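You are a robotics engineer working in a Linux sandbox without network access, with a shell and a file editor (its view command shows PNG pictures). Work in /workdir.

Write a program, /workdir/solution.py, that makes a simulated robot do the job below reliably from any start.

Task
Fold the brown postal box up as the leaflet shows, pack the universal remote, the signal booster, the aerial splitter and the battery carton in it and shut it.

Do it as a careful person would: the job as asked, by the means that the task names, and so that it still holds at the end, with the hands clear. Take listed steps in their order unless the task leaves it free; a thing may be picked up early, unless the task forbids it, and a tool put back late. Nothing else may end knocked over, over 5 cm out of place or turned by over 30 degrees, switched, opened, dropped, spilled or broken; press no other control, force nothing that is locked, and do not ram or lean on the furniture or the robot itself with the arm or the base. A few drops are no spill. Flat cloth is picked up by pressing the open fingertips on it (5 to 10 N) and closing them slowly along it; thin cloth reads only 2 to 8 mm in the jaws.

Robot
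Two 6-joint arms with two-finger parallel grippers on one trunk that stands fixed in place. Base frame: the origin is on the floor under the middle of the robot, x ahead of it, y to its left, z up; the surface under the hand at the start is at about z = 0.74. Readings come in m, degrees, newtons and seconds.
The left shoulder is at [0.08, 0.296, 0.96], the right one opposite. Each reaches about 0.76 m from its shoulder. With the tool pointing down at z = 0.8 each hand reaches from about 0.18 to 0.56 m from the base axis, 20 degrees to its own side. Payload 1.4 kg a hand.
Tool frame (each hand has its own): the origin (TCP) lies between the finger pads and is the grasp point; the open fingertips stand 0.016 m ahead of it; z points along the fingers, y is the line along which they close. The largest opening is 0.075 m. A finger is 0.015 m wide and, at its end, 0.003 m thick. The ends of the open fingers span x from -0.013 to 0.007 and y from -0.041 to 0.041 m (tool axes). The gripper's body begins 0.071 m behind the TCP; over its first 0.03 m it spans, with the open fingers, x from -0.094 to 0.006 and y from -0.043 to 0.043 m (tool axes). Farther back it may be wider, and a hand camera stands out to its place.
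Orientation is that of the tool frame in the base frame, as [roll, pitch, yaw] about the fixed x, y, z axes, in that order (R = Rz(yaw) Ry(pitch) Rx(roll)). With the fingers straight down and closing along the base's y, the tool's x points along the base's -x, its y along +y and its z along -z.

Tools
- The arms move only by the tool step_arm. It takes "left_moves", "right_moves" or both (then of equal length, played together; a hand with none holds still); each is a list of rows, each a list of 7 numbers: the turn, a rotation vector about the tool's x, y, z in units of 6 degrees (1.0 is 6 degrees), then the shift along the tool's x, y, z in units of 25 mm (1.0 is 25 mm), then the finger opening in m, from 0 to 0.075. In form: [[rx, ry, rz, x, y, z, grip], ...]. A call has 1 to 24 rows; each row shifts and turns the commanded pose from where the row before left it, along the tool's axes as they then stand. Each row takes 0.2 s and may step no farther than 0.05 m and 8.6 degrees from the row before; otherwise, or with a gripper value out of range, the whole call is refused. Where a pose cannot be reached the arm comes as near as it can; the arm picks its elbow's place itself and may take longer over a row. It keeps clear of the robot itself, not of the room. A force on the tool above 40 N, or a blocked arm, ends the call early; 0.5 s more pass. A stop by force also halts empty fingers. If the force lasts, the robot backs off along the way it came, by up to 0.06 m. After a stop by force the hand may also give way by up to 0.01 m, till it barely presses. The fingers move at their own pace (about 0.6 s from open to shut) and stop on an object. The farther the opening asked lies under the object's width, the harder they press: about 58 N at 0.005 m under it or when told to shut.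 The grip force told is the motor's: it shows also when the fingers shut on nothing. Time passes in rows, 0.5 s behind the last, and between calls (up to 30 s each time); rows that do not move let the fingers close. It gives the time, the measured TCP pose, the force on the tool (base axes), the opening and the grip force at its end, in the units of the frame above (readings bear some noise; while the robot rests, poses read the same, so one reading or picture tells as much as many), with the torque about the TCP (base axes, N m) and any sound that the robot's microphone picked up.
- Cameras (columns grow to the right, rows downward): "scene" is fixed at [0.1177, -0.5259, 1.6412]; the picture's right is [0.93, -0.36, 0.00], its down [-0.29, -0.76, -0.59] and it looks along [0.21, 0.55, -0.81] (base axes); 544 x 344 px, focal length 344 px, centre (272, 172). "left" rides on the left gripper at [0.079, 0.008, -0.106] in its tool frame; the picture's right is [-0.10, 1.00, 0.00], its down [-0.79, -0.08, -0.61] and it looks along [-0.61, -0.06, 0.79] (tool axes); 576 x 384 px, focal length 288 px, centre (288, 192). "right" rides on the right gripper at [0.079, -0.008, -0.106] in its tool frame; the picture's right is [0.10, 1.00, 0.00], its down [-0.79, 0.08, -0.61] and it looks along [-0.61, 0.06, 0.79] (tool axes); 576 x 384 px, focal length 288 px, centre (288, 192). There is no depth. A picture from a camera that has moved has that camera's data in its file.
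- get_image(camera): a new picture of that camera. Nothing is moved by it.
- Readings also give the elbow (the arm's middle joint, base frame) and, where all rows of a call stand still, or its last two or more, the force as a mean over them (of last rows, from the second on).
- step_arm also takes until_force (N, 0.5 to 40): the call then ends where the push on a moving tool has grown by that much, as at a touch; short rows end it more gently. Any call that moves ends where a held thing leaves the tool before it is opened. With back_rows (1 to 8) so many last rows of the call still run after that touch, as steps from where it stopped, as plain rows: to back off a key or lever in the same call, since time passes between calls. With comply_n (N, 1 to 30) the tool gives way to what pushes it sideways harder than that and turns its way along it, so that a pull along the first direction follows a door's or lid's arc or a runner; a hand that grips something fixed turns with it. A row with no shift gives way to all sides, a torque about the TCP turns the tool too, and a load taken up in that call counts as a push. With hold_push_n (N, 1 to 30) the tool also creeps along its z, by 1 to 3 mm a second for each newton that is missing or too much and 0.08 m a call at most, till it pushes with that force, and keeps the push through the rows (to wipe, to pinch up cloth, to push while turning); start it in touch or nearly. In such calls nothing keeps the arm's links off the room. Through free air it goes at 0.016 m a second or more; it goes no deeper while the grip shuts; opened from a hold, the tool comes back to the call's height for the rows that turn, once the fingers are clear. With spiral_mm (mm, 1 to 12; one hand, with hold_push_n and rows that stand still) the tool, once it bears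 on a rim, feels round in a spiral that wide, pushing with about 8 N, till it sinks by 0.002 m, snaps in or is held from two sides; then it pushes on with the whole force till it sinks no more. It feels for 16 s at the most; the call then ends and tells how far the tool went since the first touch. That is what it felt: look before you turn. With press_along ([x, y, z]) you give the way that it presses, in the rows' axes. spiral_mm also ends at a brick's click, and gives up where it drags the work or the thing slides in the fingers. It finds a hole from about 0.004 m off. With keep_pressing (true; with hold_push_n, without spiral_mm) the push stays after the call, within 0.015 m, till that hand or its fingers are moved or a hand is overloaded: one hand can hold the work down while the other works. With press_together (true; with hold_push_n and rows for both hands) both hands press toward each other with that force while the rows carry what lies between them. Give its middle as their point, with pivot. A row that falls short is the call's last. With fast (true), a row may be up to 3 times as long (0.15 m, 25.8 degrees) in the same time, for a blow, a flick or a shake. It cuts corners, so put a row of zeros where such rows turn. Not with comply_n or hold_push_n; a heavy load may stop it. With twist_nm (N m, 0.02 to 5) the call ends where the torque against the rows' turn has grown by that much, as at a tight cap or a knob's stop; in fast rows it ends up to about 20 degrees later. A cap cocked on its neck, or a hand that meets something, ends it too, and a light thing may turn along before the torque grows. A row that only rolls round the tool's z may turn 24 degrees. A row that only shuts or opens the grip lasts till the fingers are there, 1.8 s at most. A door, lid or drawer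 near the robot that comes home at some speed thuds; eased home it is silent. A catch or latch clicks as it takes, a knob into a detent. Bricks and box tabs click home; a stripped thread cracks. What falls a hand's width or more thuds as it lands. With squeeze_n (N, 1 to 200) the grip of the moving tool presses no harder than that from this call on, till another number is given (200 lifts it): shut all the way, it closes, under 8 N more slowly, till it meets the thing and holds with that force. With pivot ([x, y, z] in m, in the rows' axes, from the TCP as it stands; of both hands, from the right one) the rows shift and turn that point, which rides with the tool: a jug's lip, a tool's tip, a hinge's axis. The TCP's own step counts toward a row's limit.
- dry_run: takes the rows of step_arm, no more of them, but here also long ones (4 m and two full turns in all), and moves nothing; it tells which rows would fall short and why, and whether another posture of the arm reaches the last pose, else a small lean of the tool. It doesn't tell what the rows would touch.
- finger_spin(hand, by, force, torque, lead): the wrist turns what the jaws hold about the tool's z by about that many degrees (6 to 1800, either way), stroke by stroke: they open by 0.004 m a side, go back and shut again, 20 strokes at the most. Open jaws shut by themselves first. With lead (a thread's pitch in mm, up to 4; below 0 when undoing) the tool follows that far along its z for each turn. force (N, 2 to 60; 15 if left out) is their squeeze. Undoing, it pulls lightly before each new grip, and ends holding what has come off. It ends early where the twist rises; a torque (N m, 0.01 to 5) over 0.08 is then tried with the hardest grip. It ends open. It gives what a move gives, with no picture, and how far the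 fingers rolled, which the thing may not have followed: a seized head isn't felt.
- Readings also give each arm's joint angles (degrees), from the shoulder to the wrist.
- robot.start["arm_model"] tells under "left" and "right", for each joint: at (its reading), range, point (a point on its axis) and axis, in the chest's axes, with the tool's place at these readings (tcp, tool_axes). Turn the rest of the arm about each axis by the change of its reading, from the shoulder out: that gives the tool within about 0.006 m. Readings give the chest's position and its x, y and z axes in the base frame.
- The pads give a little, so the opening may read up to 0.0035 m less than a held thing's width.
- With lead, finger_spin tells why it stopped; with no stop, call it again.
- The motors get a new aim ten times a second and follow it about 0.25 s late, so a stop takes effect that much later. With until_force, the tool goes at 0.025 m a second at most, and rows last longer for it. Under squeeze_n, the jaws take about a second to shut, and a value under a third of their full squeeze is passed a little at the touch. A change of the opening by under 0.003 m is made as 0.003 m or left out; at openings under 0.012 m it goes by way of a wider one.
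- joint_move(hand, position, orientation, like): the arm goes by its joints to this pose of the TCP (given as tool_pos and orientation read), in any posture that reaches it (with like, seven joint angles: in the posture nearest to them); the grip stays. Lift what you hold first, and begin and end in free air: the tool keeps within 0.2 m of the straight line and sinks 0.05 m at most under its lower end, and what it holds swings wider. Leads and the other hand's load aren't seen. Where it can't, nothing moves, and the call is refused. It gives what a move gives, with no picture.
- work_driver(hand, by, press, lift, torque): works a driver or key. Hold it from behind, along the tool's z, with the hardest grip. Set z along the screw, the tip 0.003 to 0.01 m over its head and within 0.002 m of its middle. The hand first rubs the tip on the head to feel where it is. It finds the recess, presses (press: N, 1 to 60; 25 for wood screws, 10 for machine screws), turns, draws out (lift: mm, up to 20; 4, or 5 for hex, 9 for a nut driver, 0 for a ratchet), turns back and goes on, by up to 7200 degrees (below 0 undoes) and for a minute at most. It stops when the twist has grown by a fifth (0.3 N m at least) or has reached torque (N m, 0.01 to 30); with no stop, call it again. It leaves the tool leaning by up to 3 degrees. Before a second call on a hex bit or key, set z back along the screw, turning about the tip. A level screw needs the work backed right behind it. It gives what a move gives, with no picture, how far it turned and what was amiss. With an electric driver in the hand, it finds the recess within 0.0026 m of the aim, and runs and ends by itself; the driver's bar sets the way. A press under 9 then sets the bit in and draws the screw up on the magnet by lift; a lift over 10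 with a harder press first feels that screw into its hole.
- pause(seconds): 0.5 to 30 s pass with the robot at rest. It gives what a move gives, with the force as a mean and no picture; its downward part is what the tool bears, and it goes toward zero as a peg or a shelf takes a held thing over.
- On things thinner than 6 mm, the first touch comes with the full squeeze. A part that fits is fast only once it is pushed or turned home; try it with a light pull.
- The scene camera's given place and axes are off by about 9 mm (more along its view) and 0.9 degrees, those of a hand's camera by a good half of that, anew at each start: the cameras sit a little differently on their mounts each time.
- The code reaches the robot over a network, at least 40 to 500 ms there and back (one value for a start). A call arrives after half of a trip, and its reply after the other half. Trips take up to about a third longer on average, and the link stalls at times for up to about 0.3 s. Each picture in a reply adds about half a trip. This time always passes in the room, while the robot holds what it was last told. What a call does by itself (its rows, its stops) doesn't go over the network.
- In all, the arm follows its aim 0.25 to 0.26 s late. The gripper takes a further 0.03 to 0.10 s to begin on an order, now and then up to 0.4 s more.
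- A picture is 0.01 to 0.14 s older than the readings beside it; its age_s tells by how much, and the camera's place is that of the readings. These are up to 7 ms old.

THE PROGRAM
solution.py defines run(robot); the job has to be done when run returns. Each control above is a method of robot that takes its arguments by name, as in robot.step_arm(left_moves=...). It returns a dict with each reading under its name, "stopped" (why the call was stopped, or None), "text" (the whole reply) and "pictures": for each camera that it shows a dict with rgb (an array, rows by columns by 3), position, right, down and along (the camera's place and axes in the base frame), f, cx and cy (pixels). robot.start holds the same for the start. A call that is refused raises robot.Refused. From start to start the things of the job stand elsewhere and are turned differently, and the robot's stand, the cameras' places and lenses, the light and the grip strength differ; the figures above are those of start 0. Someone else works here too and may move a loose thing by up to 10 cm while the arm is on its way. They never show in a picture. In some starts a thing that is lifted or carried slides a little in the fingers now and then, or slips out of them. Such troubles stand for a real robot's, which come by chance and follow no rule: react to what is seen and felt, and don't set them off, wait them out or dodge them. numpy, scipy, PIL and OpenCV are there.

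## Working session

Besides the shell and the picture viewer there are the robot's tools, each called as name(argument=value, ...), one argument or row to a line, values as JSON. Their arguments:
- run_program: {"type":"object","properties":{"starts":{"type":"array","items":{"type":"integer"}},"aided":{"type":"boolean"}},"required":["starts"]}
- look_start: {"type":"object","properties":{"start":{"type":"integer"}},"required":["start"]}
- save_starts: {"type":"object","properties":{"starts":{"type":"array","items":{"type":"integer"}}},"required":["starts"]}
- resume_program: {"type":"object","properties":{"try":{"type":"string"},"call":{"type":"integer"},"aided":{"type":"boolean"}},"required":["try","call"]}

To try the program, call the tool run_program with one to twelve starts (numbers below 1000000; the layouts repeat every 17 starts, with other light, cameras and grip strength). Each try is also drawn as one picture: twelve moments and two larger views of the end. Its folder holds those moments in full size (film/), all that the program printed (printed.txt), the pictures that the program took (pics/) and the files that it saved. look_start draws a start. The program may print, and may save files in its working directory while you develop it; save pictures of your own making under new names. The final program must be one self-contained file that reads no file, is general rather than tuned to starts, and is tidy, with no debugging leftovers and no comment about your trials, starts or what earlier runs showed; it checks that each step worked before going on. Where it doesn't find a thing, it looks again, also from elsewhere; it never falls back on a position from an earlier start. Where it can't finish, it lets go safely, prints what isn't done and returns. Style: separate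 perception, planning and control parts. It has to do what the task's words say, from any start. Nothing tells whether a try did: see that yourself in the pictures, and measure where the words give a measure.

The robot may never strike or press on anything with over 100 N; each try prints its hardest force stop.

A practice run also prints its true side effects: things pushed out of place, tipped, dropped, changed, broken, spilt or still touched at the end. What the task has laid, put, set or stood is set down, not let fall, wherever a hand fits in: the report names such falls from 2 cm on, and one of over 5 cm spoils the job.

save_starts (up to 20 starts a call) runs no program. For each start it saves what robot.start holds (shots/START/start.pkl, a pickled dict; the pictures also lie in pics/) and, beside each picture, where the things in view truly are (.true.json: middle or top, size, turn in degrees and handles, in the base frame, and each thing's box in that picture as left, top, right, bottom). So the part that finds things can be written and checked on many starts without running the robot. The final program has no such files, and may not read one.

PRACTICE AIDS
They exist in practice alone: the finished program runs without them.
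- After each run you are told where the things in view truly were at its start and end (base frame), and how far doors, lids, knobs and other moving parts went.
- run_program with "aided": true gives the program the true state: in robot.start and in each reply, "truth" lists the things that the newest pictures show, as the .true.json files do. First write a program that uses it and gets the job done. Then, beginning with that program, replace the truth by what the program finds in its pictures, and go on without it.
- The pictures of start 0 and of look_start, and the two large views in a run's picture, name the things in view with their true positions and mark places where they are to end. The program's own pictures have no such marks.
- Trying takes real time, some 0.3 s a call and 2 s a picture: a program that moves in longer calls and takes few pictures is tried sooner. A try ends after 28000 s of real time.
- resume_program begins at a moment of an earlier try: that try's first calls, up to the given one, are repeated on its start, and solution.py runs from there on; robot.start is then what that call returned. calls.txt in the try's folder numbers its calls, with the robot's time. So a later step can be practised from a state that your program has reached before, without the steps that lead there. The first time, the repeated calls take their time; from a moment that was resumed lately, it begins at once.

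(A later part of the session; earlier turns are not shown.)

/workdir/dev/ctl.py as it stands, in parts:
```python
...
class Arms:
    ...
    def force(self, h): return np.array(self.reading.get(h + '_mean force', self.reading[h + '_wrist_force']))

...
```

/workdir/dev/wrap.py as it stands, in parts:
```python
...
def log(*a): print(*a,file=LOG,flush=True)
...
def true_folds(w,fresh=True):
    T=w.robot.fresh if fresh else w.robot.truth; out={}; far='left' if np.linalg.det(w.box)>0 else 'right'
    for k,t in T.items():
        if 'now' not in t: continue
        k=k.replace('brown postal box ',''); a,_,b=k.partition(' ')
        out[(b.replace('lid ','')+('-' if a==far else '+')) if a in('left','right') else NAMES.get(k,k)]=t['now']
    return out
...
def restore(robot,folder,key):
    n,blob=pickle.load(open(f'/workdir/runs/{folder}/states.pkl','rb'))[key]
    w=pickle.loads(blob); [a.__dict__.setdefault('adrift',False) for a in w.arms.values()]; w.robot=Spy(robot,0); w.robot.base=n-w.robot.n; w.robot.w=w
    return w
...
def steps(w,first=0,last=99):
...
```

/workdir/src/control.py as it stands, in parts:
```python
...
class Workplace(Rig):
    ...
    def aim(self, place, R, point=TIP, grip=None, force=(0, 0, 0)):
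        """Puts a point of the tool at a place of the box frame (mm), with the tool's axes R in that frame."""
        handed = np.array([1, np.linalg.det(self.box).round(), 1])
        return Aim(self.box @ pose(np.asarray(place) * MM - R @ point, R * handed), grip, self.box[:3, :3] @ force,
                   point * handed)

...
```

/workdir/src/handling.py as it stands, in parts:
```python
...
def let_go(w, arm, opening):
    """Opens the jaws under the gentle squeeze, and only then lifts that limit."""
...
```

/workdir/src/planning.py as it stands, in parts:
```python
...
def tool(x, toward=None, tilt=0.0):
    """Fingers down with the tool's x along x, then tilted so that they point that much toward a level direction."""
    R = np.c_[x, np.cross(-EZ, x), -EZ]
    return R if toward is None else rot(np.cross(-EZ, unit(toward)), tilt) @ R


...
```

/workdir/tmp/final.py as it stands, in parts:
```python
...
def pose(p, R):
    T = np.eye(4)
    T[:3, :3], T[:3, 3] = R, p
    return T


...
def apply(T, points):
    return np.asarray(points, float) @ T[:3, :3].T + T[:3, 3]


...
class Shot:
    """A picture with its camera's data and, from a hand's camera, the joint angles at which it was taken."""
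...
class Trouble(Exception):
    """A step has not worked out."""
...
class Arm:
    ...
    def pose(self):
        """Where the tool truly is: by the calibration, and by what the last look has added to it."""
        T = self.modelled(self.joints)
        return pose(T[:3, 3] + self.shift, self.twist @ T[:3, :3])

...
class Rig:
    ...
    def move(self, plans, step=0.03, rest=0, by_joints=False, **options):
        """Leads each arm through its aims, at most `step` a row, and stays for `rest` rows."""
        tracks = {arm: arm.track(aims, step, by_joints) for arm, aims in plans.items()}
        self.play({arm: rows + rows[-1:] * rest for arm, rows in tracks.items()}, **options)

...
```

```bash
cd /workdir; cat src/control.py src/job.py; cat dev/wrap.py
```

```text
from perception import *

# ======================================================================================================================
# Control
# ======================================================================================================================


class Trouble(Exception):
    """A step has not worked out."""


class Aim:
    """A wanted tool pose in the base frame, with the opening and the force that a point of the tool is to exert."""

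    def __init__(self, T, grip=None, force=(0, 0, 0), point=TIP):
        self.T, self.grip, self.force, self.point = T, grip, np.array(force, float), point


class Arm:
    """One arm's readings, its calibration, and the pose that it was last told."""

    def __init__(self, name, start):
        self.name = name
        self.update(start)
        self.commanded, self.grip, self.adrift = self.read, OPEN, False
        self.given_mount = self.mount = inv(self.read) @ Shot(name, start['pictures'][name]).camera
        self.offsets, self.gains, self.hidden = np.zeros(6), np.ones(3), None
        self.shift, self.twist = vec(), np.eye(3)

    def update(self, reading):
        own = {key[len(self.name) + 1:]: value for key, value in reading.items() if key.startswith(self.name)}
        self.read = pose(own['tool_pos'], Rotation.from_euler('xyz', own['orientation'], degrees=True).as_matrix())
        self.joints = inverse(self.name, self.read)
        if self.joints is None:
            self.joints = np.delete(own['joint angles'], 2)
        self.opening, self.force = own['opening'], np.array(own.get('mean force', own['wrist_force']))

    def modelled(self, joints):
        return forward(self.name, joints + self.offsets + sag(self.name, joints))

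    def pose(self):
        """Where the tool truly is: by the calibration, and by what the last look has added to it."""
        T = self.modelled(self.joints)
        return pose(T[:3, 3] + self.shift, self.twist @ T[:3, :3])

    def command(self, aim):
        """The pose to command so that the soft joints put the tool at the aim and exert its force there."""
        T = pose(aim.T[:3, 3] - self.shift, self.twist.T @ aim.T[:3, :3])
        q = inverse(self.name, T)
        if q is None:
            raise Trouble(f'the {self.name} arm cannot reach {T[:3, 3].round(2)}')
        torque = jacobian(self.name, q).T @ np.r_[aim.force, np.cross(T[:3, :3] @ aim.point, aim.force)]
        q = q - self.offsets - sag(self.name, q) + np.degrees(torque / JOINT_STIFFNESS)
        return forward(self.name, np.clip(q, JOINT_LIMITS[:, 0] + 1.5, JOINT_LIMITS[:, 1] - 1.5))

    def within_reach(self, T):
        """The pose, moved toward the shoulder if the arm would have to stretch out for it."""
        out = unit((T[:3, 3] - shoulder(self.name)) * [1, 1, 0])
        for nearer in (shifted(T, -back * out) for back in np.arange(0, 0.15, 0.01)):
            q = inverse(self.name, nearer)
            if q is not None and q[2] > JOINT_LIMITS[2, 0] + 12:
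                return nearer
        return T

    def track(self, aims, step, by_joints):
        """The rows' poses and openings that lead through the aims."""
        rows, last, grip = [], self.commanded, self.grip
        for aim in aims if isinstance(aims, list) else [aims]:
            T, before, grip = self.command(aim), grip, grip if aim.grip is None else aim.grip
            a, b = inverse(self.name, last), inverse(self.name, T)
            if b is None:
                raise Trouble(f'the {self.name} arm cannot reach {T[:3, 3].round(2)}')
            for count in range(1, 200):
                shares = np.arange(count + 1) / count
                way = [forward(self.name, a + t * (b - a)) if by_joints and a is not None else blend(last, T, t)
                       for t in shares]
                if all(distance <= step and angle <= 8 for distance, angle in map(gap, way, way[1:])):
                    break
            rows += [(P, before + t * (grip - before) if grip else 0) for P, t in zip(way[1:], shares[1:])]
            last = T
        return rows

    def row(self, T, grip):
        """The step_arm row toward a pose."""
        distance, angle = gap(self.commanded, T)
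        T = blend(self.commanded, T, 1 / max(1, distance / 0.049, angle / 8.5))
        D = inv(self.commanded) @ T
        self.commanded, self.grip = T, float(np.clip(grip, 0, OPEN))
        return [*(log_rot(D[:3, :3]) / 6).tolist(), *(D[:3, 3] / 0.025).tolist(), self.grip]


class Rig:
    """The robot: moves both arms and takes pictures."""

    def __init__(self, robot):
        self.robot = robot
        self.arms = {name: Arm(name, robot.start) for name in SIDE}
        self.clicks, self.carrying, self.grasp = 0, None, None

    def other(self, arm):
        return self.arms['left' if arm.name == 'right' else 'right']

    def note(self, reading):
        self.clicks += reading['text'].count('click')
        for arm in self.arms.values():
            arm.update(reading)
        return reading

    def play(self, tracks, **options):
        """Plays {arm: [(pose, opening), ...]}, a row for each."""
        count = max(len(track) for track in tracks.values())
        tracks = {arm: track + track[-1:] * (count - len(track)) for arm, track in tracks.items()}
        done = 0
        while done < count:
            rows = {arm.name + '_moves': [arm.row(*row) for row in track[done:done + 24]] for arm, track in tracks.items()}
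            reading = self.note(self.robot.step_arm(**rows, **options))
            short = re.search(r'(left|right) hand out of reach.*?row (\d+).*?short by ([\d.]+) m and ([\d.]+)', reading['text'])
            if reading['stopped']:
                for arm in self.arms.values():      # a stop leaves both arms where they are, so both are led on again
                    tracks.setdefault(arm, [(arm.commanded, arm.grip)] * count)
                    arm.commanded, arm.adrift = arm.read, True
                if 'held thing' not in reading['stopped']:
                    raise Trouble(reading['stopped'])
                if self.carrying:
                    raise Trouble(f'the {self.carrying} slipped out of the fingers')
                row = re.search(r'row (\d+)', reading['stopped'])
                done = min(done + max(1, int(row.group(1)) - 1 if row else 1), count - 1)
            elif short:
                done += int(short.group(2))
                for arm, track in tracks.items():
                    arm.commanded, arm.adrift = track[done - 1][0], True
                if float(short.group(3)) > 0.006 or float(short.group(4)) > 3:
                    self.arms[short.group(1)].commanded = self.arms[short.group(1)].read
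                    raise Trouble(f'the {short.group(1)} arm cannot take a pose')
            else:
                done += 24

    def anchor(self, arm):
        """After a stop the rows go on from a pose that is only roughly known; a move by the joints sets it anew."""
        T = arm.commanded
        angles = Rotation.from_matrix(T[:3, :3]).as_euler('xyz', degrees=True)
        try:
            self.note(self.robot.joint_move(hand=arm.name, position=T[:3, 3].tolist(), orientation=angles.tolist(),
                                            like=np.insert(arm.joints, 2, 0).tolist()))
            arm.adrift = False
        except self.robot.Refused:
            pass

    def move(self, plans, step=0.03, rest=0, by_joints=False, **options):
        """Leads each arm through its aims, at most `step` a row, and stays for `rest` rows."""
        tracks = {arm: arm.track(aims, step, by_joints) for arm, aims in plans.items()}
        self.play({arm: rows + rows[-1:] * rest for arm, rows in tracks.items()}, **options)

    def travel(self, plans, rest=0):
        """A longer move through free air."""
        for arm in plans:
            arm.shift, arm.twist = vec(), np.eye(3)
        self.move(plans, step=0.045, rest=rest, by_joints=True)
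        for arm in plans:
            if arm.adrift:
                self.anchor(arm)

    def rise(self, *arms, height=0.11):
        poses = {arm: arm.pose() for arm in arms}
        self.move({arm: Aim(arm.within_reach(shifted(T, vec(z=max(0, TABLE + height - T[2, 3]))))) for arm, T in poses.items()})

    def withdraw(self):
        """Loosens the jaws and draws each hand back along its fingers, wherever a step has left it."""
        self.play({arm: [(arm.commanded, arm.opening + 0.012 * (arm.opening > 0.001))] * 3 for arm in self.arms.values()})
        low = [arm for arm in self.arms.values() if arm.pose()[2, 3] < TABLE + 0.19]
        if low:
            self.move({arm: Aim(arm.within_reach(arm.pose() @ pose(vec(z=-0.05), np.eye(3)))) for arm in low},
                      step=0.012, squeeze_n=200)

    def shoot(self, arm):
        shot = Shot(arm.name, self.robot.get_image(camera=arm.name)['pictures'][arm.name], arm.given_mount)
        if shot.joints is None:
            shot.joints = arm.joints
        arm.joints = shot.joints
        return self.located(shot)

    def located(self, shot):
        """The shot with its camera's pose and colours by the calibration."""
        arm = self.arms[shot.name]
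        shot.camera, shot.gains = arm.modelled(shot.joints) @ arm.mount, arm.gains
        if arm.hidden is not None:
            shot.hidden = arm.hidden if arm.opening > OPEN - 0.004 else filled_in(arm.hidden)
        return shot


class Workplace(Rig):
    """The robot with what it knows of the table, the box and the things."""

    def __init__(self, robot):
        super().__init__(robot)
        self.box = self.front_hand = self.lid_hand = self.far_place = self.near_place = None
        self.edge = self.table = self.leaflet = None
        self.folds, self.doubts = dict(FLAT), dict(FLAT)
        self.places, self.packed = {}, []

    def expect(self, angles, doubt):
        self.folds.update(angles)
        self.doubts.update(dict.fromkeys(angles, doubt))

    def aim(self, place, R, point=TIP, grip=None, force=(0, 0, 0)):
        """Puts a point of the tool at a place of the box frame (mm), with the tool's axes R in that frame."""
        handed = np.array([1, np.linalg.det(self.box).round(), 1])
        return Aim(self.box @ pose(np.asarray(place) * MM - R @ point, R * handed), grip, self.box[:3, :3] @ force,
                   point * handed)

    def look(self, arm, guesses=({},), slide=(0.003, 1.0), leeway=0.6):
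        """Brings the box's place, its folds and the arm's pose up to date by a picture from that hand."""
        shot, reaches = self.shoot(arm), (36, 28, 20, 10, 5, 3) if slide[0] > 0.005 else (20, 10, 5, 3)
        fit = max((OutlineFit(shot, shot.camera, self.box, {**self.folds, **guess}, self.doubts, slide, (0.0015, 0.4),
                              reaches) for guess in guesses), key=lambda fit: fit.merit)
        self.fit = fit
        if fit.against > max(15, leeway * fit.support):
            raise Trouble('the box is not where, or not as, it was last seen')
        if fit.support >= 12:
            seen, modelled = fit.camera @ inv(arm.mount), shot.camera @ inv(arm.mount)
            arm.shift, arm.twist = seen[:3, 3] - modelled[:3, 3], seen[:3, :3] @ modelled[:3, :3].T
            self.box, self.folds, shot.camera = fit.box, fit.folds, fit.camera
            self.doubts = {name: doubt and max(doubt, 1.5) for name, doubt in fit.doubts.items()}
        return shot
from folding import *

# ======================================================================================================================
# The job
# ======================================================================================================================

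ATTEMPTS = 4


def settle(w, *places):
    """Clears the way through these places and slides the box to the first of them."""
    zone = swept_zone([w.box, *places])
    for name in in_the_way(w, zone):
        set_aside(w, name, zone)
        stand_by(w, *w.arms.values())
    bring_box(w, places[0])


def far_side(w):
    settle(w, w.far_place, w.near_place)
    raise_side(w, -1)


def at_near_place(step, *arguments):
    def run_there(w):
        settle(w, w.near_place)
        step(w, *arguments)
    return run_there


def side_states(s):
    return [{named('side', s): side, named('front ear', s): ear, named('back ear', s): ear}
            for side, ear in ((0, 0), (12, 0), (30, 0), (55, 0), (84, -33))]


def ear_states(s, end):
    return [{named('side', s): 84, ear_name(s, end): angle} for angle in (-33, 0, 25, 55, 88)]


def panel_states(name):
    return [{name: angle} for angle in (0, 12, 35, 62, 92)]


# What is done, how, and the states in which a mishap may leave the folds.
STEPS = [('looking the table over', survey, None),
         ('raising the far side', far_side, side_states(-1)),
         ('raising the near side', at_near_place(raise_side, 1), side_states(1)),
         *(('folding an ear in', at_near_place(fold_ear, s, end), ear_states(s, end)) for end in (-1, 1) for s in (-1, 1)),
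         ('squaring the sides', at_near_place(square_sides), [{'side+': 82, 'side-': 82}]),
         ('folding and locking the front wall', at_near_place(fold_front), FRONT_STATES),
         ("folding the lid's near wing", at_near_place(fold_wing, 1), panel_states('wing+')),
         ("folding the lid's far wing", at_near_place(fold_wing, -1), panel_states('wing-')),
         ("folding the lid's flap", at_near_place(fold_flap), panel_states('flap')),
         *((f'packing the {name}', partial(pack, name=name), [{}]) for name in THINGS),
         ('shutting the lid', at_near_place(shut_lid), LID_STATES)]


def free_hands(w):
    """Puts back what a hand still holds and takes both hands clear of the work."""
    if w.carrying and holds(w):
        set_down(w, w.places[w.carrying])
    w.carrying = None
    w.withdraw()
    w.rise(*w.arms.values(), height=0.16)
    stand_by(w, *w.arms.values())


def carry_out(w, text, step, states):
    """Does a step, after a mishap once more from a fresh look. Returns whether it is done."""
    for attempt in range(ATTEMPTS):
        try:
            if attempt and states:
                find_box_again(w, states)
            step(w)
            return True
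        except (Trouble, w.robot.Refused) as trouble:
            print(f'{text}: {trouble}')
        for _ in range(3):
            try:
                free_hands(w)
                break
            except (Trouble, w.robot.Refused) as trouble:
                print(f'freeing the hands: {trouble}')
    return False


def run(robot):
    w = Workplace(robot)
    for k, step in enumerate(STEPS):
        if not carry_out(w, *step):
            print('Not done:', '; '.join(text for text, _, _ in STEPS[k:]))
            return
    print('The box is folded, packed and shut.')
"""Development wrapper: logs truth against what the program measures, saves states for resuming."""
import sys; sys.path.insert(0,'/workdir/src')
import pickle, traceback, time
from job import *
import control, job
np.set_printoptions(precision=1,suppress=True,linewidth=200)
NAMES={'inner wall':'inner','wall top':'rim','lid flap':'flap','front wall':'front','lid':'lid','back wall':'back'}
LOG=open('log.txt','w'); SHOTS=[]; STATES={}; TRACE={}; TRACE_KEYS=[]
def log(*a): print(*a,file=LOG,flush=True)
class Spy:
    def __init__(s,robot,base): s.r=robot; s.base=base; s.start=robot.start; s.Refused=robot.Refused; s.truth={}; s.w=None; s.t=0; s.fresh={}; s.fmax=0
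    @property
    def n(s): return s.r._n-1+s.base
    def __getattr__(s,k):
        f=getattr(s.r,k)
        def call(**kw):
            w=s.w
            if w is not None and s.t:
                pass
            r=f(**kw); s.t=r.get('time',s.t)
            if r.get('truth'): s.fresh={t['name']:t for t in r['truth']}; s.truth.update(s.fresh)
            if k=='joint_move': log(f'  [{s.n}] ANCHOR',kw['hand'],(np.array(r[kw['hand']+'_tool_pos'])-kw['position'])*1000)
            if k=='step_arm':
                who=[x.name for x in traceback.extract_stack()[:-1] if 'src/' in x.filename and x.name not in('play','move','travel','<lambda>','run_there')][-2:]
                txt=''
                for h in SIDE:
                    if h+'_moves' in kw: txt+=' %s p%s F%s o%.1f'%(h[0],(np.array(r[h+'_tool_pos'])-[0,0,.74])*1000,np.array(r[h+'_wrist_force']).round(),r[h+'_opening']*1000)+(' G%.0f'%r[h+'_grasp_force'] if r[h+'_opening']>.001 and r[h+'_grasp_force']>2 else '')
                if 'click' in r['text']: txt+=' CLICK*%d'%r['text'].count('click')
                if TRACE and any(k_ in '/'.join(who) for k_ in TRACE):
                    cam=TRACE[[k_ for k_ in TRACE if k_ in '/'.join(who)][0]]
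                    q=s.r.get_image(camera=cam); s.fresh={t['name']:t for t in q['truth']}; s.truth.update(s.fresh)
                    txt+=' >> '+fs(true_folds(w),TRACE_KEYS or None)
                    sh=Shot(cam,q['pictures'][cam]); sh.n=s.n; SHOTS.append(sh)
                log(f'  [{s.n}] t{s.t:.0f}','/'.join(who),len(kw.get('left_moves') or kw['right_moves']),txt,r['stopped'] or '',r.get('sound') or '', re.search(r'.*out of reach.*',r['text']).group(0)[:300] if 'out of reach' in r['text'] else '')
            return r
        return call
def true_folds(w,fresh=True):
    T=w.robot.fresh if fresh else w.robot.truth; out={}; far='left' if np.linalg.det(w.box)>0 else 'right'
    for k,t in T.items():
        if 'now' not in t: continue
        k=k.replace('brown postal box ',''); a,_,b=k.partition(' ')
        out[(b.replace('lid ','')+('-' if a==far else '+')) if a in('left','right') else NAMES.get(k,k)]=t['now']
    return out
def true_box(w):
    t=w.robot.truth.get('brown postal box')
    return t and box_frame(*t['centre'][:2],t['yaw']+90)
def fs(d,keys=None): return ' '.join('%s=%.0f'%(k.replace('front ','f').replace('back ','b'),v) for k,v in d.items() if abs(v)>1 and (keys is None or k in keys))
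_look=Workplace.look
def look(w,arm,*a,**k):
    before=(w.box,dict(w.folds),dict(w.doubts))
    try: return _look(w,arm,*a,**k)
    finally:
        f=w.fit; tb=true_box(w); txt=''
        if tb is not None and hasattr(w,'gauge'):
            e=inv(w.gauge@tb)@w.box; txt='boxerr %s %.1f'%(e[:2,3]/MM,heading(e[:,0]))
        tf=true_folds(w); bad={k:w.folds[k] for k in tf if abs(tf[k]-w.folds[k])>5}
        log(f'  [{w.robot.n}] LOOK {arm.name[0]} sup {f.support} ag {f.against} shift',arm.shift/MM,'dbox',(inv(before[0])@w.box)[:2,3]/MM,txt,'| true',fs(tf),'| off',{k:round(v) for k,v in bad.items()})
        SHOTS[-1].ctx=before; SHOTS[-1].args=(a,k); SHOTS[-1].tf=tf
Workplace.look=look
_shoot=Rig.shoot
def shoot(w,arm):
    s=_shoot(w,arm); s.cam0=s.camera; s.n=w.robot.n; s.truth=w.robot.fresh; SHOTS.append(s); return s
Rig.shoot=shoot
import handling
_sight=handling.sight
def sight(w,arm,name,*a):
    s=_sight(w,arm,name,*a); t=w.robot.truth.get(name)
    txt='none' if s is None else 'q%.1f ov%.2f sh%.2f moved %s'%(s.quality,s.overlap,s.share,(s.place[:2,3]-w.places[name][:2,3])/MM)
    if s is not None and t: txt+=' err %s'%((s.place[:3,3]-apply(w.gauge,t['centre']))[:2]/MM)
    log(f'  [{w.robot.n}] SIGHT {arm.name[0]} {name}',txt); return s
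handling.sight=sight
def save(w,key):
    r=w.robot; w.robot=None; f=getattr(w,'fit',None); w.fit=None
    STATES[key]=(r.n,pickle.dumps(w)); w.robot=r; w.fit=f
    pickle.dump(STATES,open('states.pkl','wb'))
def restore(robot,folder,key):
    n,blob=pickle.load(open(f'/workdir/runs/{folder}/states.pkl','rb'))[key]
    w=pickle.loads(blob); [a.__dict__.setdefault('adrift',False) for a in w.arms.values()]; w.robot=Spy(robot,0); w.robot.base=n-w.robot.n; w.robot.w=w
    return w
def fresh(robot):
    w=Workplace(Spy(robot,0)); w.robot.w=w; return w
def report(w,tag):
    tb=true_box(w); txt=''
    if tb is not None and w.box is not None:
        if not hasattr(w,'gauge'): w.gauge=w.box@inv(tb)
        txt='box(%.0f,%.0f,%.0f) '%(*w.box[:2,3]/MM,heading(w.box[:,1]))+fs(true_folds(w,False))
        for n in w.packed:
            t=w.robot.truth[n]; txt+=' %s%s/%.0f'%(n[-4:],apply(inv(tb),t['centre'])/MM,wrap(t['yaw']-heading(tb[:,0]),90))
    log(f'== [{w.robot.n}] t{w.robot.t:.0f} {tag}:',txt)
    return txt
def dump():
    for s in SHOTS:
        s.__dict__.pop('card_and_background',None)
        if s.rgb.ndim==3: s.rgb=cv2.imencode('.jpg',s.rgb[...,::-1],[cv2.IMWRITE_JPEG_QUALITY,97,cv2.IMWRITE_JPEG_SAMPLING_FACTOR,cv2.IMWRITE_JPEG_SAMPLING_FACTOR_444])[1].ravel()
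    pickle.dump(SHOTS,open('shots.pkl','wb'))
def _print(*a):
    e=sys.exc_info()[1]
    where=[(x.name,x.lineno) for x in traceback.extract_tb(e.__traceback__)[2:-1]] if e else ''
    log('TROUBLE',*a,where); "test drop" in str(a[0]) or NOTES.append("[%d] %s"%(W[0].robot.n,str(a[0])[:90]))
job.print=_print; NOTES=[]; W=[None]
def steps(w,first=0,last=99):
    k=first; W[0]=w; txt=''
    try:
        for k,step in list(enumerate(STEPS))[first:last+1]:
            save(w,k); ok=carry_out(w,*step); txt=report(w,f'{k} {step[0]}')
            if not ok: print('FAILED',k,NOTES); return
        save(w,k+1); print('OK',k,NOTES,fs(true_folds(w,False)))
    except Exception as e:
        print('CRASH',k,repr(e),NOTES,[(x.name,x.lineno) for x in traceback.extract_tb(e.__traceback__)[1:]]); traceback.print_exc(file=LOG)
    finally: dump()
def adopt(robot,folder,key,call):
    """State of step `key`, but the robot is at a later call (hands in free air)."""
    w=restore(robot,folder,key); w.robot.base=call-(w.robot.n-w.robot.base); W[0]=w
    for a in w.arms.values():
        a.update(robot.start); a.commanded=a.read; a.grip=a.opening if a.opening>.001 else 0; w.anchor(a)
    return w
```

```bash
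cd /workdir; cat src/geometry.py src/models.py; cat solution.py
```

```text
import re
from functools import cached_property, partial
from itertools import product

import cv2
import numpy as np
from scipy import ndimage
from scipy.spatial.transform import Rotation

# ======================================================================================================================
# Geometry
# ======================================================================================================================

MM = 0.001
EX, EY, EZ = np.eye(3)


def vec(x=0.0, y=0.0, z=0.0):
    return np.array([x, y, z], float)


def unit(v):
    return np.asarray(v, float) / np.linalg.norm(v)


def cos_sin(degrees):
    return np.cos(np.radians(degrees)), np.sin(np.radians(degrees))


def wrap(degrees, period=360):
    return (degrees + period / 2) % period - period / 2


def heading(v):
    return np.degrees(np.arctan2(v[1], v[0]))


def exp_rot(degrees):
    return cv2.Rodrigues(np.radians(np.asarray(degrees, float)))[0]


def log_rot(R):
    return Rotation.from_matrix(R).as_rotvec(degrees=True)


def rot(axis, degrees):
    return exp_rot(np.asarray(axis, float) * degrees)


def pose(p, R):
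    T = np.eye(4)
    T[:3, :3], T[:3, 3] = R, p
    return T


def inv(T):
    return pose(-T[:3, :3].T @ T[:3, 3], T[:3, :3].T)


def apply(T, points):
    return np.asarray(points, float) @ T[:3, :3].T + T[:3, 3]


def shifted(T, by):
    return pose(T[:3, 3] + by, T[:3, :3])


def blend(A, B, t):
    return pose(A[:3, 3] + t * (B[:3, 3] - A[:3, 3]), A[:3, :3] @ exp_rot(t * log_rot(A[:3, :3].T @ B[:3, :3])))


def gap(A, B):
    """The distance and the angle between two poses."""
    cosine = (np.trace(A[:3, :3].T @ B[:3, :3]) - 1) / 2
    return np.linalg.norm(A[:3, 3] - B[:3, 3]), np.degrees(np.arccos(np.clip(cosine, -1, 1)))


def within(outline, points):
    """Which of the points lie in the polygon."""
    a, b = outline, np.roll(outline, -1, 0)
    x, y = points[..., 0, None], points[..., 1, None]
    crosses = (a[:, 1] > y) != (b[:, 1] > y)
    at = a[:, 0] + (y - a[:, 1]) * (b[:, 0] - a[:, 0]) / np.where(a[:, 1] == b[:, 1], 1, b[:, 1] - a[:, 1])
    return (crosses & (x < at)).sum(-1) % 2 == 1


def least_squares(residuals, x, count, scale, rounds=3):
    """Gauss-Newton; outliers among the first `count` residuals lose their weight. Returns x and its covariance."""
    for _ in range(rounds):
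        r = residuals(x)
        J = np.stack([(residuals(x + 1e-3 * e) - r) / 1e-3 for e in np.eye(len(x))], 1)
        weight = np.ones(len(r))
        weight[:count] = 1 / (1 + (r[:count] / scale) ** 2)
        H = J.T @ (J * weight[:, None])
        x = x - np.linalg.solve(H, J.T @ (weight * r))
    return x, np.linalg.inv(H)
from geometry import *

# ======================================================================================================================
# Models of the arms, the box and the things to pack
# ======================================================================================================================

TABLE = 0.74
SIDE = {'left': 1.0, 'right': -1.0}
UPPER_ARM, FOREARM, FOREARM_BEND, WRIST, HAND, HAND_OFFSET = 0.264, 0.2523, 13.76, 0.074, 0.167, 0.044
JOINT_LIMITS = np.array([[-148, 173], [-88, 118], [FOREARM_BEND + 15, 175], [-88, 88], [2, 178], [-118, 118]])
JOINT_STIFFNESS = np.array([300, 300, 300, 15, 15, 6.0])    # N m per radian
JOINT_GIVE = np.array([0, 1.2, 2.0, 5.0, 7.0, 8.0])         # degrees per m of the hand's lever
HAND_MASS_CENTRE = vec(-0.025, 0, -0.11)
OPEN = 0.075
TIP = vec(z=0.016)                                          # the end of the shut fingers in the tool frame


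def shoulder(hand):
    return vec(0.06, 0.3 * SIDE[hand], 0.96)


def forward(hand, q):
    """The tool's pose for six joint angles."""
    s = SIDE[hand]
    base = rot(EZ, -s * q[0])
    wrist = base @ rot(EY, q[1] + q[2] + q[3])
    R = wrist @ rot(EX, -s * (q[4] - 90)) @ rot(EZ, -s * q[5])
    arm = 0.02 * EX + UPPER_ARM * rot(EY, q[1])[:, 2] + FOREARM * rot(EY, q[1] + q[2] - FOREARM_BEND)[:, 2]
    return pose(shoulder(hand) + base @ arm + WRIST * wrist[:, 2] + HAND * R[:, 2] + HAND_OFFSET * R[:, 0], R)


def inverse(hand, T):
    """The elbow-up joint angles for a tool pose, or None where it is too far."""
    s, R = SIDE[hand], T[:3, :3]
    knuckle = T[:3, 3] - HAND * R[:, 2] - HAND_OFFSET * R[:, 0] - shoulder(hand)
    local = rot(EZ, -heading(knuckle)) @ R
    sideways = -np.degrees(np.arcsin(np.clip(local[1, 2], -1, 1)))
    pitch = np.degrees(np.arctan2(local[0, 2], local[2, 2])) % 360
    roll = heading(((rot(EY, pitch) @ rot(EX, sideways)).T @ local)[:, 0])
    up, out = knuckle[2] - WRIST * cos_sin(pitch)[0], np.hypot(*knuckle[:2]) - 0.02 - WRIST * cos_sin(pitch)[1]
    cosine = (out ** 2 + up ** 2 - UPPER_ARM ** 2 - FOREARM ** 2) / (2 * UPPER_ARM * FOREARM)
    if abs(cosine) > 1:
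        return None
    bend = np.degrees(np.arccos(cosine))
    lean = heading((up, out)) - heading((UPPER_ARM + FOREARM * cosine, FOREARM * cos_sin(bend)[1]))
    elbow = bend + FOREARM_BEND
    return np.array([-s * heading(knuckle), lean, elbow, pitch - lean - elbow, 90 - s * sideways, -s * roll])


def joint_margin(hand, T):
    """How many degrees the joints stay from their limits at this pose."""
    q = inverse(hand, T)
    return -99.0 if q is None else min((q - JOINT_LIMITS[:, 0]).min(), (JOINT_LIMITS[:, 1] - q).min())


def jacobian(hand, q):
    T = forward(hand, q)
    moved = [forward(hand, q + 1e-3 * e) for e in np.eye(6)]
    return np.array([np.r_[U[:3, 3] - T[:3, 3], np.radians(log_rot(U[:3, :3] @ T[:3, :3].T))]
                     for U in moved]).T / np.radians(1e-3)


def sag(hand, q):
    """By how many degrees the hand's weight bends each joint beyond its reading."""
    return JOINT_GIVE * (jacobian(hand, q).T @ np.r_[-EZ, np.cross(forward(hand, q)[:3, :3] @ HAND_MASS_CENTRE, -EZ)])


# The box frame has its origin under the middle of the floor, y toward the lid and x toward the robot, so it is
# left-handed where the lid lies to the robot's left. Places in it are given in mm. Panels marked + are the near ones.
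CARD = 3.0


def blank_panels():
    """name: (parent, a point of its crease, the crease's axis, outline) on the flat blank, in m."""
    def both(half):
        return half + [(-x, y) for x, y in reversed(half)]

    panels = {
        'floor': (None, (0, 0), EX, both([(103, -81.7), (103, 81.6)])),
        'front': ('floor', (0, -81.7), -EX, both([(103, -130.7), (103, -81.7)])),
        'rim': ('front', (0, -130.7), -EX, both([(99, -137.5), (99, -130.7)])),
        'inner': ('rim', (0, -137.5), -EX,
                  both([(39, -185.3), (41, -188.3), (71, -188.3), (73, -185.3), (96.1, -185.3), (98.9, -137.5)])),
        'back': ('floor', (0, 81.6), EX, both([(103, 81.6), (103, 130.6)])),
        'lid': ('back', (0, 130.6), EX, both([(96.8, 130.6), (96.8, 283.5)])),
        'flap': ('lid', (0, 283.5), EX, both([(92.7, 283.5), (80.8, 325)])),
    }
    for s, tag in ((1, '+'), (-1, '-')):
        for name, parent, (x, y), axis, outline in (
                ('side', 'floor', (101.5, 0), -s * EY, [(101.5, -78.3), (150.8, -78.3), (150.8, 78.3), (101.5, 78.3)]),
                ('front ear', 'side' + tag, (0, -78.3), -EX,
                 [(104, -139), (138.6, -139), (148.8, -118.7), (148.8, -78.3), (104, -78.3)]),
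                ('back ear', 'side' + tag, (0, 78.3), EX,
                 [(104, 78.3), (149, 78.3), (149, 114.6), (138.9, 134.8), (104, 134.7)]),
                ('wing', 'lid', (96.8, 0), -s * EY,
                 [(96.8, 136), (112.6, 142.6), (125.5, 157.7), (138.4, 181.7), (138.4, 261.5), (96.8, 278.2)])):
            panels[name + tag] = (parent, (s * x, y), axis, [(s * u, v) for u, v in outline][::s])
    return {name: (parent, vec(*crease, CARD / 2) * MM, axis, np.array(outline) * MM)
            for name, (parent, crease, axis, outline) in panels.items()}


PANELS = blank_panels()
FLAT = dict.fromkeys(PANELS, 0.0)


def named(panel, s):
    return panel + ('+' if s > 0 else '-')


def panel_poses(folds):
    """Where each panel's flat coordinates lie in the box frame, for the given fold angles."""
    poses = {}
    for name, (parent, crease, axis, _) in PANELS.items():
        R = rot(axis, folds[name])
        poses[name] = poses[parent] @ pose(crease - R @ crease, R) if parent else np.eye(4)
    return poses


def box_frame(x, y, lid_heading):
    """The box frame for the middle of the floor and the direction in which the lid lies."""
    toward_lid = rot(EZ, lid_heading)[:, 0]
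    across = np.cross(toward_lid, EZ)
    return pose([x, y, TABLE], np.c_[across if across[0] < 0 else -across, toward_lid, EZ])


def block(x, y, low, high):
    return np.array([(i * x / 2, j * y / 2, z) for i in (-1, 1) for j in (-1, 1) for z in (low, high)]) * MM


def lying(x, y, yaw, level=TABLE):
    return pose([x, y, level], rot(EZ, yaw))


class Thing:
    """A thing to pack. The jaws close along its y; `seen` is the part that has its colour, `slot` its place in the box."""

    def __init__(self, size, seen, squeeze, slot, nudge):
        self.size, self.seen, self.squeeze, self.slot, self.nudge = vec(*size) * MM, block(*seen), squeeze, slot, nudge


THINGS = {
    'universal remote': Thing((140, 41, 19), (135, 40, 0, 18), 25, (0, -31), 0),
    'battery carton': Thing((31, 54, 16), (31, 54, 0, 16), 8, (18.5, 29), 0),
    'signal booster': Thing((92, 46, 22), (74, 46, 0, 22), 25, (-43, 29), -6),
    'aerial splitter': Thing((46, 48, 17), (20, 40, 16.5, 17), 25, (61, 29), 6),
}
import sys; sys.path.insert(0,'/workdir/dev')
from wrap import *
import folding
def lock_front(w,arm):
    def around(z, opening, push=0.0, grip=None, tilt=0, fy=0):
        extra=(54-z)*np.tan(np.radians(tilt))
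        return at_front(w, wall + opening / 2 + extra, z, tilt, opening+extra, (0, fy, -push), grip)
    def tr(tag):
        q=w.robot.r.get_image(camera='scene'); w.robot.fresh={t['name']:t for t in q['truth']}; f=true_folds(w)
        log('##',tag,'o%.1f'%(arm.opening*1000),arm.force.round(),'z%.1f'%(apply(arm.pose(),TIP)[2]*1000-740),[f.get(k) for k in('front','rim','inner')],'clicks',w.clicks)
    wall=-78.3
    w.move({arm: around(11, 9.8, grip=0)}, step=0.003, rest=5); tr('clamp')
    wall = apply(inv(w.box), apply(arm.pose(), TIP))[1] / MM
    for z,tilt,fy in ((40,4,6),(40,8,8),(30,4,8),(44,12,8)):
        let_go(w, arm, 0.017)
        w.move({arm: around(z, 17)}, rest=1)
        w.move({arm: around(z, 9.4, 0, 0, tilt, fy)}, rest=7, squeeze_n=14); tr(f'{z} {tilt} {fy} closed')
        for dz,push in ((1,8),(3,16),(6,22)):
            w.move({arm: around(z-dz, 9.4, push, 0, tilt, fy)}, step=0.003, rest=1); tr('stroked')
        w.move({arm: around(z-4, 9.4, 0, 0)}, rest=1)
        if w.clicks>=2: break
    raise Trouble('end')
folding.lock_front=lock_front
job.free_hands=lambda w:None
def run(robot):
    job.ATTEMPTS=1
    steps(restore(robot,'069_start59',8),8,8)
```

```bash
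cd /workdir; cat src/handling.py; grep -n "^def \|^class " src/planning.py src/surveying.py src/perception.py; sed -n 1,60p src/planning.py
```

```text
from surveying import *

# ======================================================================================================================
# Steps: moving and packing the things
# ======================================================================================================================

CARRY = 0.068
TRIES = 8


def nearest_arm(w, place):
    return w.arms['left' if place[1, 3] > 0 else 'right']


def sight(w, arm, name):
    """A sighting of a thing from where the hand is, turned the way round in which it was last known, or None."""
    seen = find_thing(w.shoot(arm), name, arm.hidden, TABLE + CARD * MM * on_card(w, w.places[name]))
    if seen is None or seen.quality < 1.5:
        return None
    if seen.place[:, 0] @ w.places[name][:, 0] < 0:
        seen.place = seen.place @ pose(vec(), rot(EZ, 180))
    return seen


def locate(w, name):
    """Looks at a thing from close by, searching for it if it is not where it was."""
    for height, turn in ((0.13, 0), (0.17, 25), (0.13, -25), (0.2, 0)):
        if name not in w.places:
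            search(w, [name])
        arm = nearest_arm(w, w.places[name])
        stand_by(w, w.other(arm))
        w.rise(arm)
        reach(w, arm, Aim(viewpoint(arm, w.places[name], height, turn), OPEN), rest=3)
        seen = sight(w, arm, name)
        if seen is None:
            del w.places[name]
            continue
        w.places[name] = seen.place
        if seen.overlap > (0.8 if seen.quality > 10 else 0.6) and seen.share > 0.6:
            return
    if name not in w.places:
        raise Trouble(f'cannot see the {name} from close by')


def let_go(w, arm, opening):
    """Opens the jaws under the gentle squeeze, and only then lifts that limit."""
    w.carrying, held = None, arm.opening
    for wider in (0.005, 0.009, 0.014):
        w.play({arm: [(arm.commanded, max(opening, held + wider))] * 4})
        if arm.opening > min(held + 0.002, OPEN - 0.002):
            break
    w.play({arm: [(arm.commanded, arm.grip)]}, squeeze_n=200)


def pick_up(w, name, grasp):
    """Returns whether the thing was where it had been seen and is now held."""
    arm, thing, place = grasp.arm, THINGS[name], w.places[name]
    stand_by(w, w.other(arm))
    reach(w, arm, Aim(grasp.at(place, 0.09), OPEN))
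    w.move({arm: Aim(grasp.at(place, 0.045))}, rest=3)
    seen = sight(w, arm, name)
    if seen is None:
        return False
    if gap(seen.place, place)[0] > 0.015 or gap(seen.place, place)[1] > 12:
        w.places[name] = seen.place
        return False
    if seen.share > 0.7 and seen.overlap > 0.85:
        place = seen.place
    w.move({arm: [Aim(grasp.at(place, 0.03), grasp.opening), Aim(grasp.at(place))]}, step=0.01, rest=2)
    w.move({arm: Aim(grasp.at(place), 0)}, rest=3, squeeze_n=thing.squeeze)
    if not -0.006 < arm.opening - thing.size[1] < 0.004:
        let_go(w, arm, grasp.opening)
        return False
    w.carrying, w.grasp, w.places[name] = name, grasp, place
    w.move({arm: Aim(grasp.at(place, 0.015))}, step=0.01)
    grasp.askew = 0
    return True


def holds(w):
    return w.grasp.arm.opening > THINGS[w.carrying].size[1] - 0.007


def carry(w, arm, goal, height):
    """Carries the held thing at a height to above a tool pose, straight in and out where that is far off."""
    start = arm.pose()
    way = [start, drawn_in(arm, start), drawn_in(arm, goal), goal] if gap(start, goal)[0] > 0.15 else [start, goal]
    w.move({arm: [Aim(shifted(T, vec(z=goal[2, 3] + height - T[2, 3]))) for T in way]}, step=0.035, rest=2)
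    if not holds(w):
        raise Trouble(f'the {w.carrying} slipped out of the fingers')


def set_down(w, goal):
    """Carries the held thing to a place on the table and leaves it there."""
    name, grasp, arm = w.carrying, w.grasp, w.grasp.arm
    carry(w, arm, grasp.at(goal), 0.035 if w.folds == FLAT else CARRY)
    w.move({arm: Aim(grasp.at(goal, -0.001))}, step=0.01, rest=2)
    let_go(w, arm, THINGS[name].size[1] + 0.016)
    w.places[name] = goal
    w.move({arm: Aim(grasp.at(goal, CARRY))})


def fetch(w, name):
    """Draws a thing that no grasp fits to a better place with a shut finger."""
    arm = nearest_arm(w, w.places[name])
    plan = plan_fetch(w, arm, name)
    if plan is None:
        raise Trouble(f'the {name} is out of reach')
    T, shift, push = plan
    way, length = unit(shift), np.linalg.norm(shift) + 0.025
    reach(w, arm, Aim(shifted(T, vec(z=0.06)), 0))
    w.move({arm: [Aim(T), Aim(T, force=-push * EZ)]}, step=0.008, rest=2)
    w.move({arm: [Aim(shifted(T, d * way), force=push * (0.4 * way - EZ)) for d in np.linspace(0.01, length, 12)]}, rest=1)
    w.move({arm: [Aim(shifted(T, vec(z=z) + (length - back) * way)) for back, z in ((0, 0), (0.005, 0.02), (0.005, 0.1))]})
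    w.places[name] = shifted(w.places[name], shift)


def set_aside(w, name, zone):
    """Moves a thing to a free place outside the zone, from which it can be packed."""
    for _ in range(TRIES):
        locate(w, name)
        grasp = plan_grasp(w, name)
        if grasp is None:
            fetch(w, name)
            continue
        goal = parking_place(w, name, grasp, zone)
        if goal is None:
            raise Trouble(f'there is no room to put the {name} aside')
        if pick_up(w, name, grasp):
            set_down(w, goal)
            return
    raise Trouble(f'cannot take hold of the {name}')


def put_in_box(w, name, grasp):
    arm, thing = grasp.arm, THINGS[name]

    def at(aside, height):
        return grasp.at(slot(w, name, grasp.turn, aside), height)

    carry(w, arm, at(thing.nudge, 0), CARRY)
    w.look(arm)
    way = ((thing.nudge, CARRY), (thing.nudge, 0.004), (-thing.nudge / 2, 0.002), (0, -0.001))
    w.move({arm: [Aim(at(*row)) for row in way]}, step=0.01, rest=2)
    let_go(w, arm, thing.size[1] + 0.005)
    w.places[name] = slot(w, name, grasp.turn)
    w.move({arm: [Aim(at(0, 0.03)), Aim(at(0, 0.06))]}, step=0.012)
    w.move({arm: Aim(at(0, 0.1), OPEN)}, rest=2)
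    seen = sight(w, arm, name)
    if seen is None or not in_box(w, name, seen.place):
        raise Trouble(f'the {name} is not seen to lie in the box')
    w.places[name] = seen.place
    w.packed.append(name)


def pack(w, name):
    for _ in range(TRIES):
        locate(w, name)
        grasp = plan_grasp(w, name, packing_tilts(w, name))
        if in_box(w, name, w.places[name]) and (grasp is None or gap(w.places[name], slot(w, name, 0))[0] < 0.012):
            w.packed.append(name)
            return
        if grasp is None and plan_grasp(w, name) is None:
            fetch(w, name)
        elif grasp is None:
            set_aside(w, name, work_zone(w.box))
        elif pick_up(w, name, grasp):
            put_in_box(w, name, grasp)
            return
    raise Trouble(f'cannot take hold of the {name}')
src/planning.py:9:def tool(x, toward=None, tilt=0.0):
src/planning.py:15:def gaze(x, y, z, facing=0.0, tilt=0.0, lean=0.0):
src/planning.py:21:def pad(R, facing, opening=OPEN):
src/planning.py:26:def finger_surface():
src/planning.py:39:def against(name, folds, spot, R, point):
src/planning.py:50:class Solid:
src/planning.py:66:def clearance(solids, points):
src/planning.py:70:def thing_solid(name, place):
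src/planning.py:75:def card_solids(box, folds):
src/planning.py:80:def leaflet_solids(foot):
src/planning.py:89:def work_zone(box):
src/planning.py:95:def swept_zone(frames):
src/planning.py:106:def hand_points(T, opening):
src/planning.py:111:def obstacles(w, but=None):
src/planning.py:116:def in_the_way(w, zone):
src/planning.py:123:def work_places(w):
src/planning.py:142:class Grasp:
src/planning.py:154:def slot(w, name, turn, aside=0.0):
src/planning.py:160:def on_card(w, place):
src/planning.py:164:def in_box(w, name, place):
src/planning.py:170:def packing_tilts(w, name):
src/planning.py:177:def plan_grasp(w, name, tilts=TILTS):
src/planning.py:193:def parking_place(w, name, grasp, zone):
src/planning.py:210:def drawn_in(arm, T, radius=0.40):
src/planning.py:216:def viewpoint(arm, place, height, turn):
src/planning.py:226:def helpful_shifts(w, arm, name):
src/planning.py:243:def plan_fetch(w, arm, name):
src/surveying.py:17:def view(arm, x, y, z, facing, tilt, lean):
src/surveying.py:22:def reach(w, arm, aim, rest=0):
src/surveying.py:30:def stand_by(w, *arms):
src/surveying.py:38:def look_around(w, views):
src/surveying.py:46:def balance(w, shots):
src/surveying.py:53:def note_things(w, shots, names):
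src/surveying.py:67:def search(w, names, shots=()):
src/surveying.py:80:def survey(w):
src/surveying.py:121:def look_over(w, arm, y, guesses, slide=(0.006, 1.5)):
src/surveying.py:130:def find_box_again(w, guesses=({},)):
src/perception.py:8:class Shot:
src/perception.py:58:def white_balance(shots):
src/perception.py:75:def from_above(shot, image, places, height):
src/perception.py:82:def table_map(shots):
src/perception.py:87:def shadow(folds, lid_heading, half):
src/perception.py:96:def find_box(shots, states, lid_headings, half=130):
src/perception.py:110:def fit_line(points):
src/perception.py:120:def find_table(shots):
src/perception.py:133:def find_leaflet(shots, edge):
src/perception.py:154:def outline_samples():
src/perception.py:168:def meets_card(poses, origin, directions, length=np.inf):
src/perception.py:179:def placed(poses, panel, points):
src/perception.py:184:def edges_in_view(shot, camera, poses, chosen=True):
src/perception.py:201:def silhouette(shot, camera, folds):
src/perception.py:209:def find_fold(shot, camera, folds, name, angles):
src/perception.py:227:def find_steps(shot, u, n, reach):
src/perception.py:243:class OutlineFit:
src/perception.py:290:def find_finger_ends(shots):
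src/perception.py:304:def calibrate(shots, box):
src/perception.py:341:def find_gripper(shots):
src/perception.py:350:def filled_in(mask):
src/perception.py:355:def thing_mask(shot, name):
src/perception.py:372:def is_remote(shot, blob, blind):
src/perception.py:381:def on_table(place):
src/perception.py:385:class Sighting:
src/perception.py:393:def find_thing(shot, name, hidden=None, level=TABLE):
from control import *

# ======================================================================================================================
# Planning
# ======================================================================================================================

# ---- How the fingers meet the card -----------------------------------------------------------------------------------

def tool(x, toward=None, tilt=0.0):
    """Fingers down with the tool's x along x, then tilted so that they point that much toward a level direction."""
    R = np.c_[x, np.cross(-EZ, x), -EZ]
    return R if toward is None else rot(np.cross(-EZ, unit(toward)), tilt) @ R


def gaze(x, y, z, facing=0.0, tilt=0.0, lean=0.0):
    """A tool pose whose camera looks toward a heading."""
    ahead = rot(EZ, facing)[:, 0]
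    return pose([x, y, z], rot(ahead, lean) @ tool(-ahead, ahead, tilt))


def pad(R, facing, opening=OPEN):
    """The end of the finger whose pad faces that way, in the tool frame."""
    return vec(0, -np.sign(R[:, 1] @ facing) * opening / 2, TIP[2])


def finger_surface():
    """Points on the pad and the back of the finger on the +y side, with the jaws shut."""
    points = []
    for up in np.arange(0, 62, 2.0):
        thickness = np.interp(up, [0, 16, 36, 61], [3, 5, 11, 25])
        for x in np.linspace(-6 - up, 6.5, 7 + int(up / 2)):
            points += [(x, 0, 16 - up), (x, np.interp(x, [-6 - up, -6], [3, thickness]), 16 - up)]
    return np.array(points) * MM


FINGER = finger_surface()


def against(name, folds, spot, R, point):
    """Where a finger's end is when the finger touches a panel's outer face near a spot, and the face's inward normal."""
    T = panel_poses(folds)[name]
    finger = np.vstack([FINGER * [1, side, 1] - TIP for side in ([np.sign(point[1])] if point[1] else [1, -1])])
    surface = finger @ (T[:3, :3].T @ R).T + vec(*spot) * MM
    depth = surface[within(PANELS[name][3], surface[:, :2]), 2].max()
    return apply(T, vec(*spot) * MM - depth * EZ) / MM, T[:3, 2]


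# ---- Room on the table -----------------------------------------------------------------------------------------------

class Solid:
    """A box-shaped region, given by its frame and its lowest and highest corner in that frame."""

    def __init__(self, frame, low, high):
        self.frame, self.low, self.high = frame, np.array(low, float), np.array(high, float)

    def points(self, spacing=0.012):
        axes = [np.linspace(a, b, 2 + int((b - a) / spacing)) for a, b in zip(self.low, self.high)]
        grid = np.stack(np.meshgrid(*axes), -1).reshape(-1, 3)
        return apply(self.frame, grid[((grid == self.low) | (grid == self.high)).any(1)])
```

```bash
cd /workdir; cat > solution.py <<'EOF'
import sys; sys.path.insert(0,'/workdir/dev')
from wrap import *
import folding
def lock_front(w,arm):
    other=w.lid_hand
    def around(z, opening, push=0.0, grip=None, x=12):
        R = tool(EX)
        return w.aim(vec(x, wall+opening/2, z), R, pad(R, -EY, opening * MM), opening * MM if grip is None else grip, (0,0,-push))
    def top(z,push=0.0,dy=0):
        return w.aim(vec(70, wall+3+dy, z), tool(EX,-EY,50), grip=0, force=vec(z=-push))
    def tr(tag):
        q=w.robot.r.get_image(camera='scene'); w.robot.fresh={t['name']:t for t in q['truth']}; f=true_folds(w)
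        sh=Shot('scene',q['pictures']['scene']); sh.n=w.robot.n; SHOTS.append(sh)
        log('##',tag,'o%.1f'%(arm.opening*1000),other.force.round(),'tip',apply(inv(w.box),apply(other.pose(),TIP))*1000,[f.get(k) for k in('front','rim','inner')],'clicks',w.clicks)
    wall=-78.3
    w.move({arm: around(11, 9.8, grip=0)}, step=0.003, rest=5); tr('clamp')
    wall = apply(inv(w.box), apply(arm.pose(), TIP))[1] / MM
    let_go(w, arm, 0.016)
    w.move({arm: [around(18, 16),around(18,16,x=-30)]}, step=0.01, rest=1); tr('moved')
    w.move({other:[w.aim(vec(20,15,6),tool(EX,-EY,32)),w.aim(vec(30,5,70),tool(EX,-EY,40)),top(75,dy=20)]},rest=2); tr('up')
    w.move({other:[top(72),top(58)]},step=0.008,rest=2); tr('above')
    for o in (13,):
        w.move({arm: around(18, o,x=-30)}, rest=3); tr(f'o{o}')
    w.move({other:[top(54),top(52,10)]},step=0.004,rest=3); tr('press10')
    w.move({other:[top(52,20)]},step=0.004,rest=3); tr('press20')
    w.move({arm: around(18, 9.8,grip=0,x=-30)}, rest=6, squeeze_n=5); tr('closed')
    w.move({other:[top(52,27)]},step=0.004,rest=3); tr('press27')
    let_go(w, arm, 0.013); tr('opened')
    let_go(w, arm, 0.02); tr('opened')
    w.move({other:[top(54),top(72)]},rest=3); tr('released')
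    raise Trouble('end')
folding.lock_front=lock_front
job.free_hands=lambda w:None
def run(robot):
    job.ATTEMPTS=1
    steps(restore(robot,'069_start59',8),8,8)
EOF
```

```text
(no output)
```

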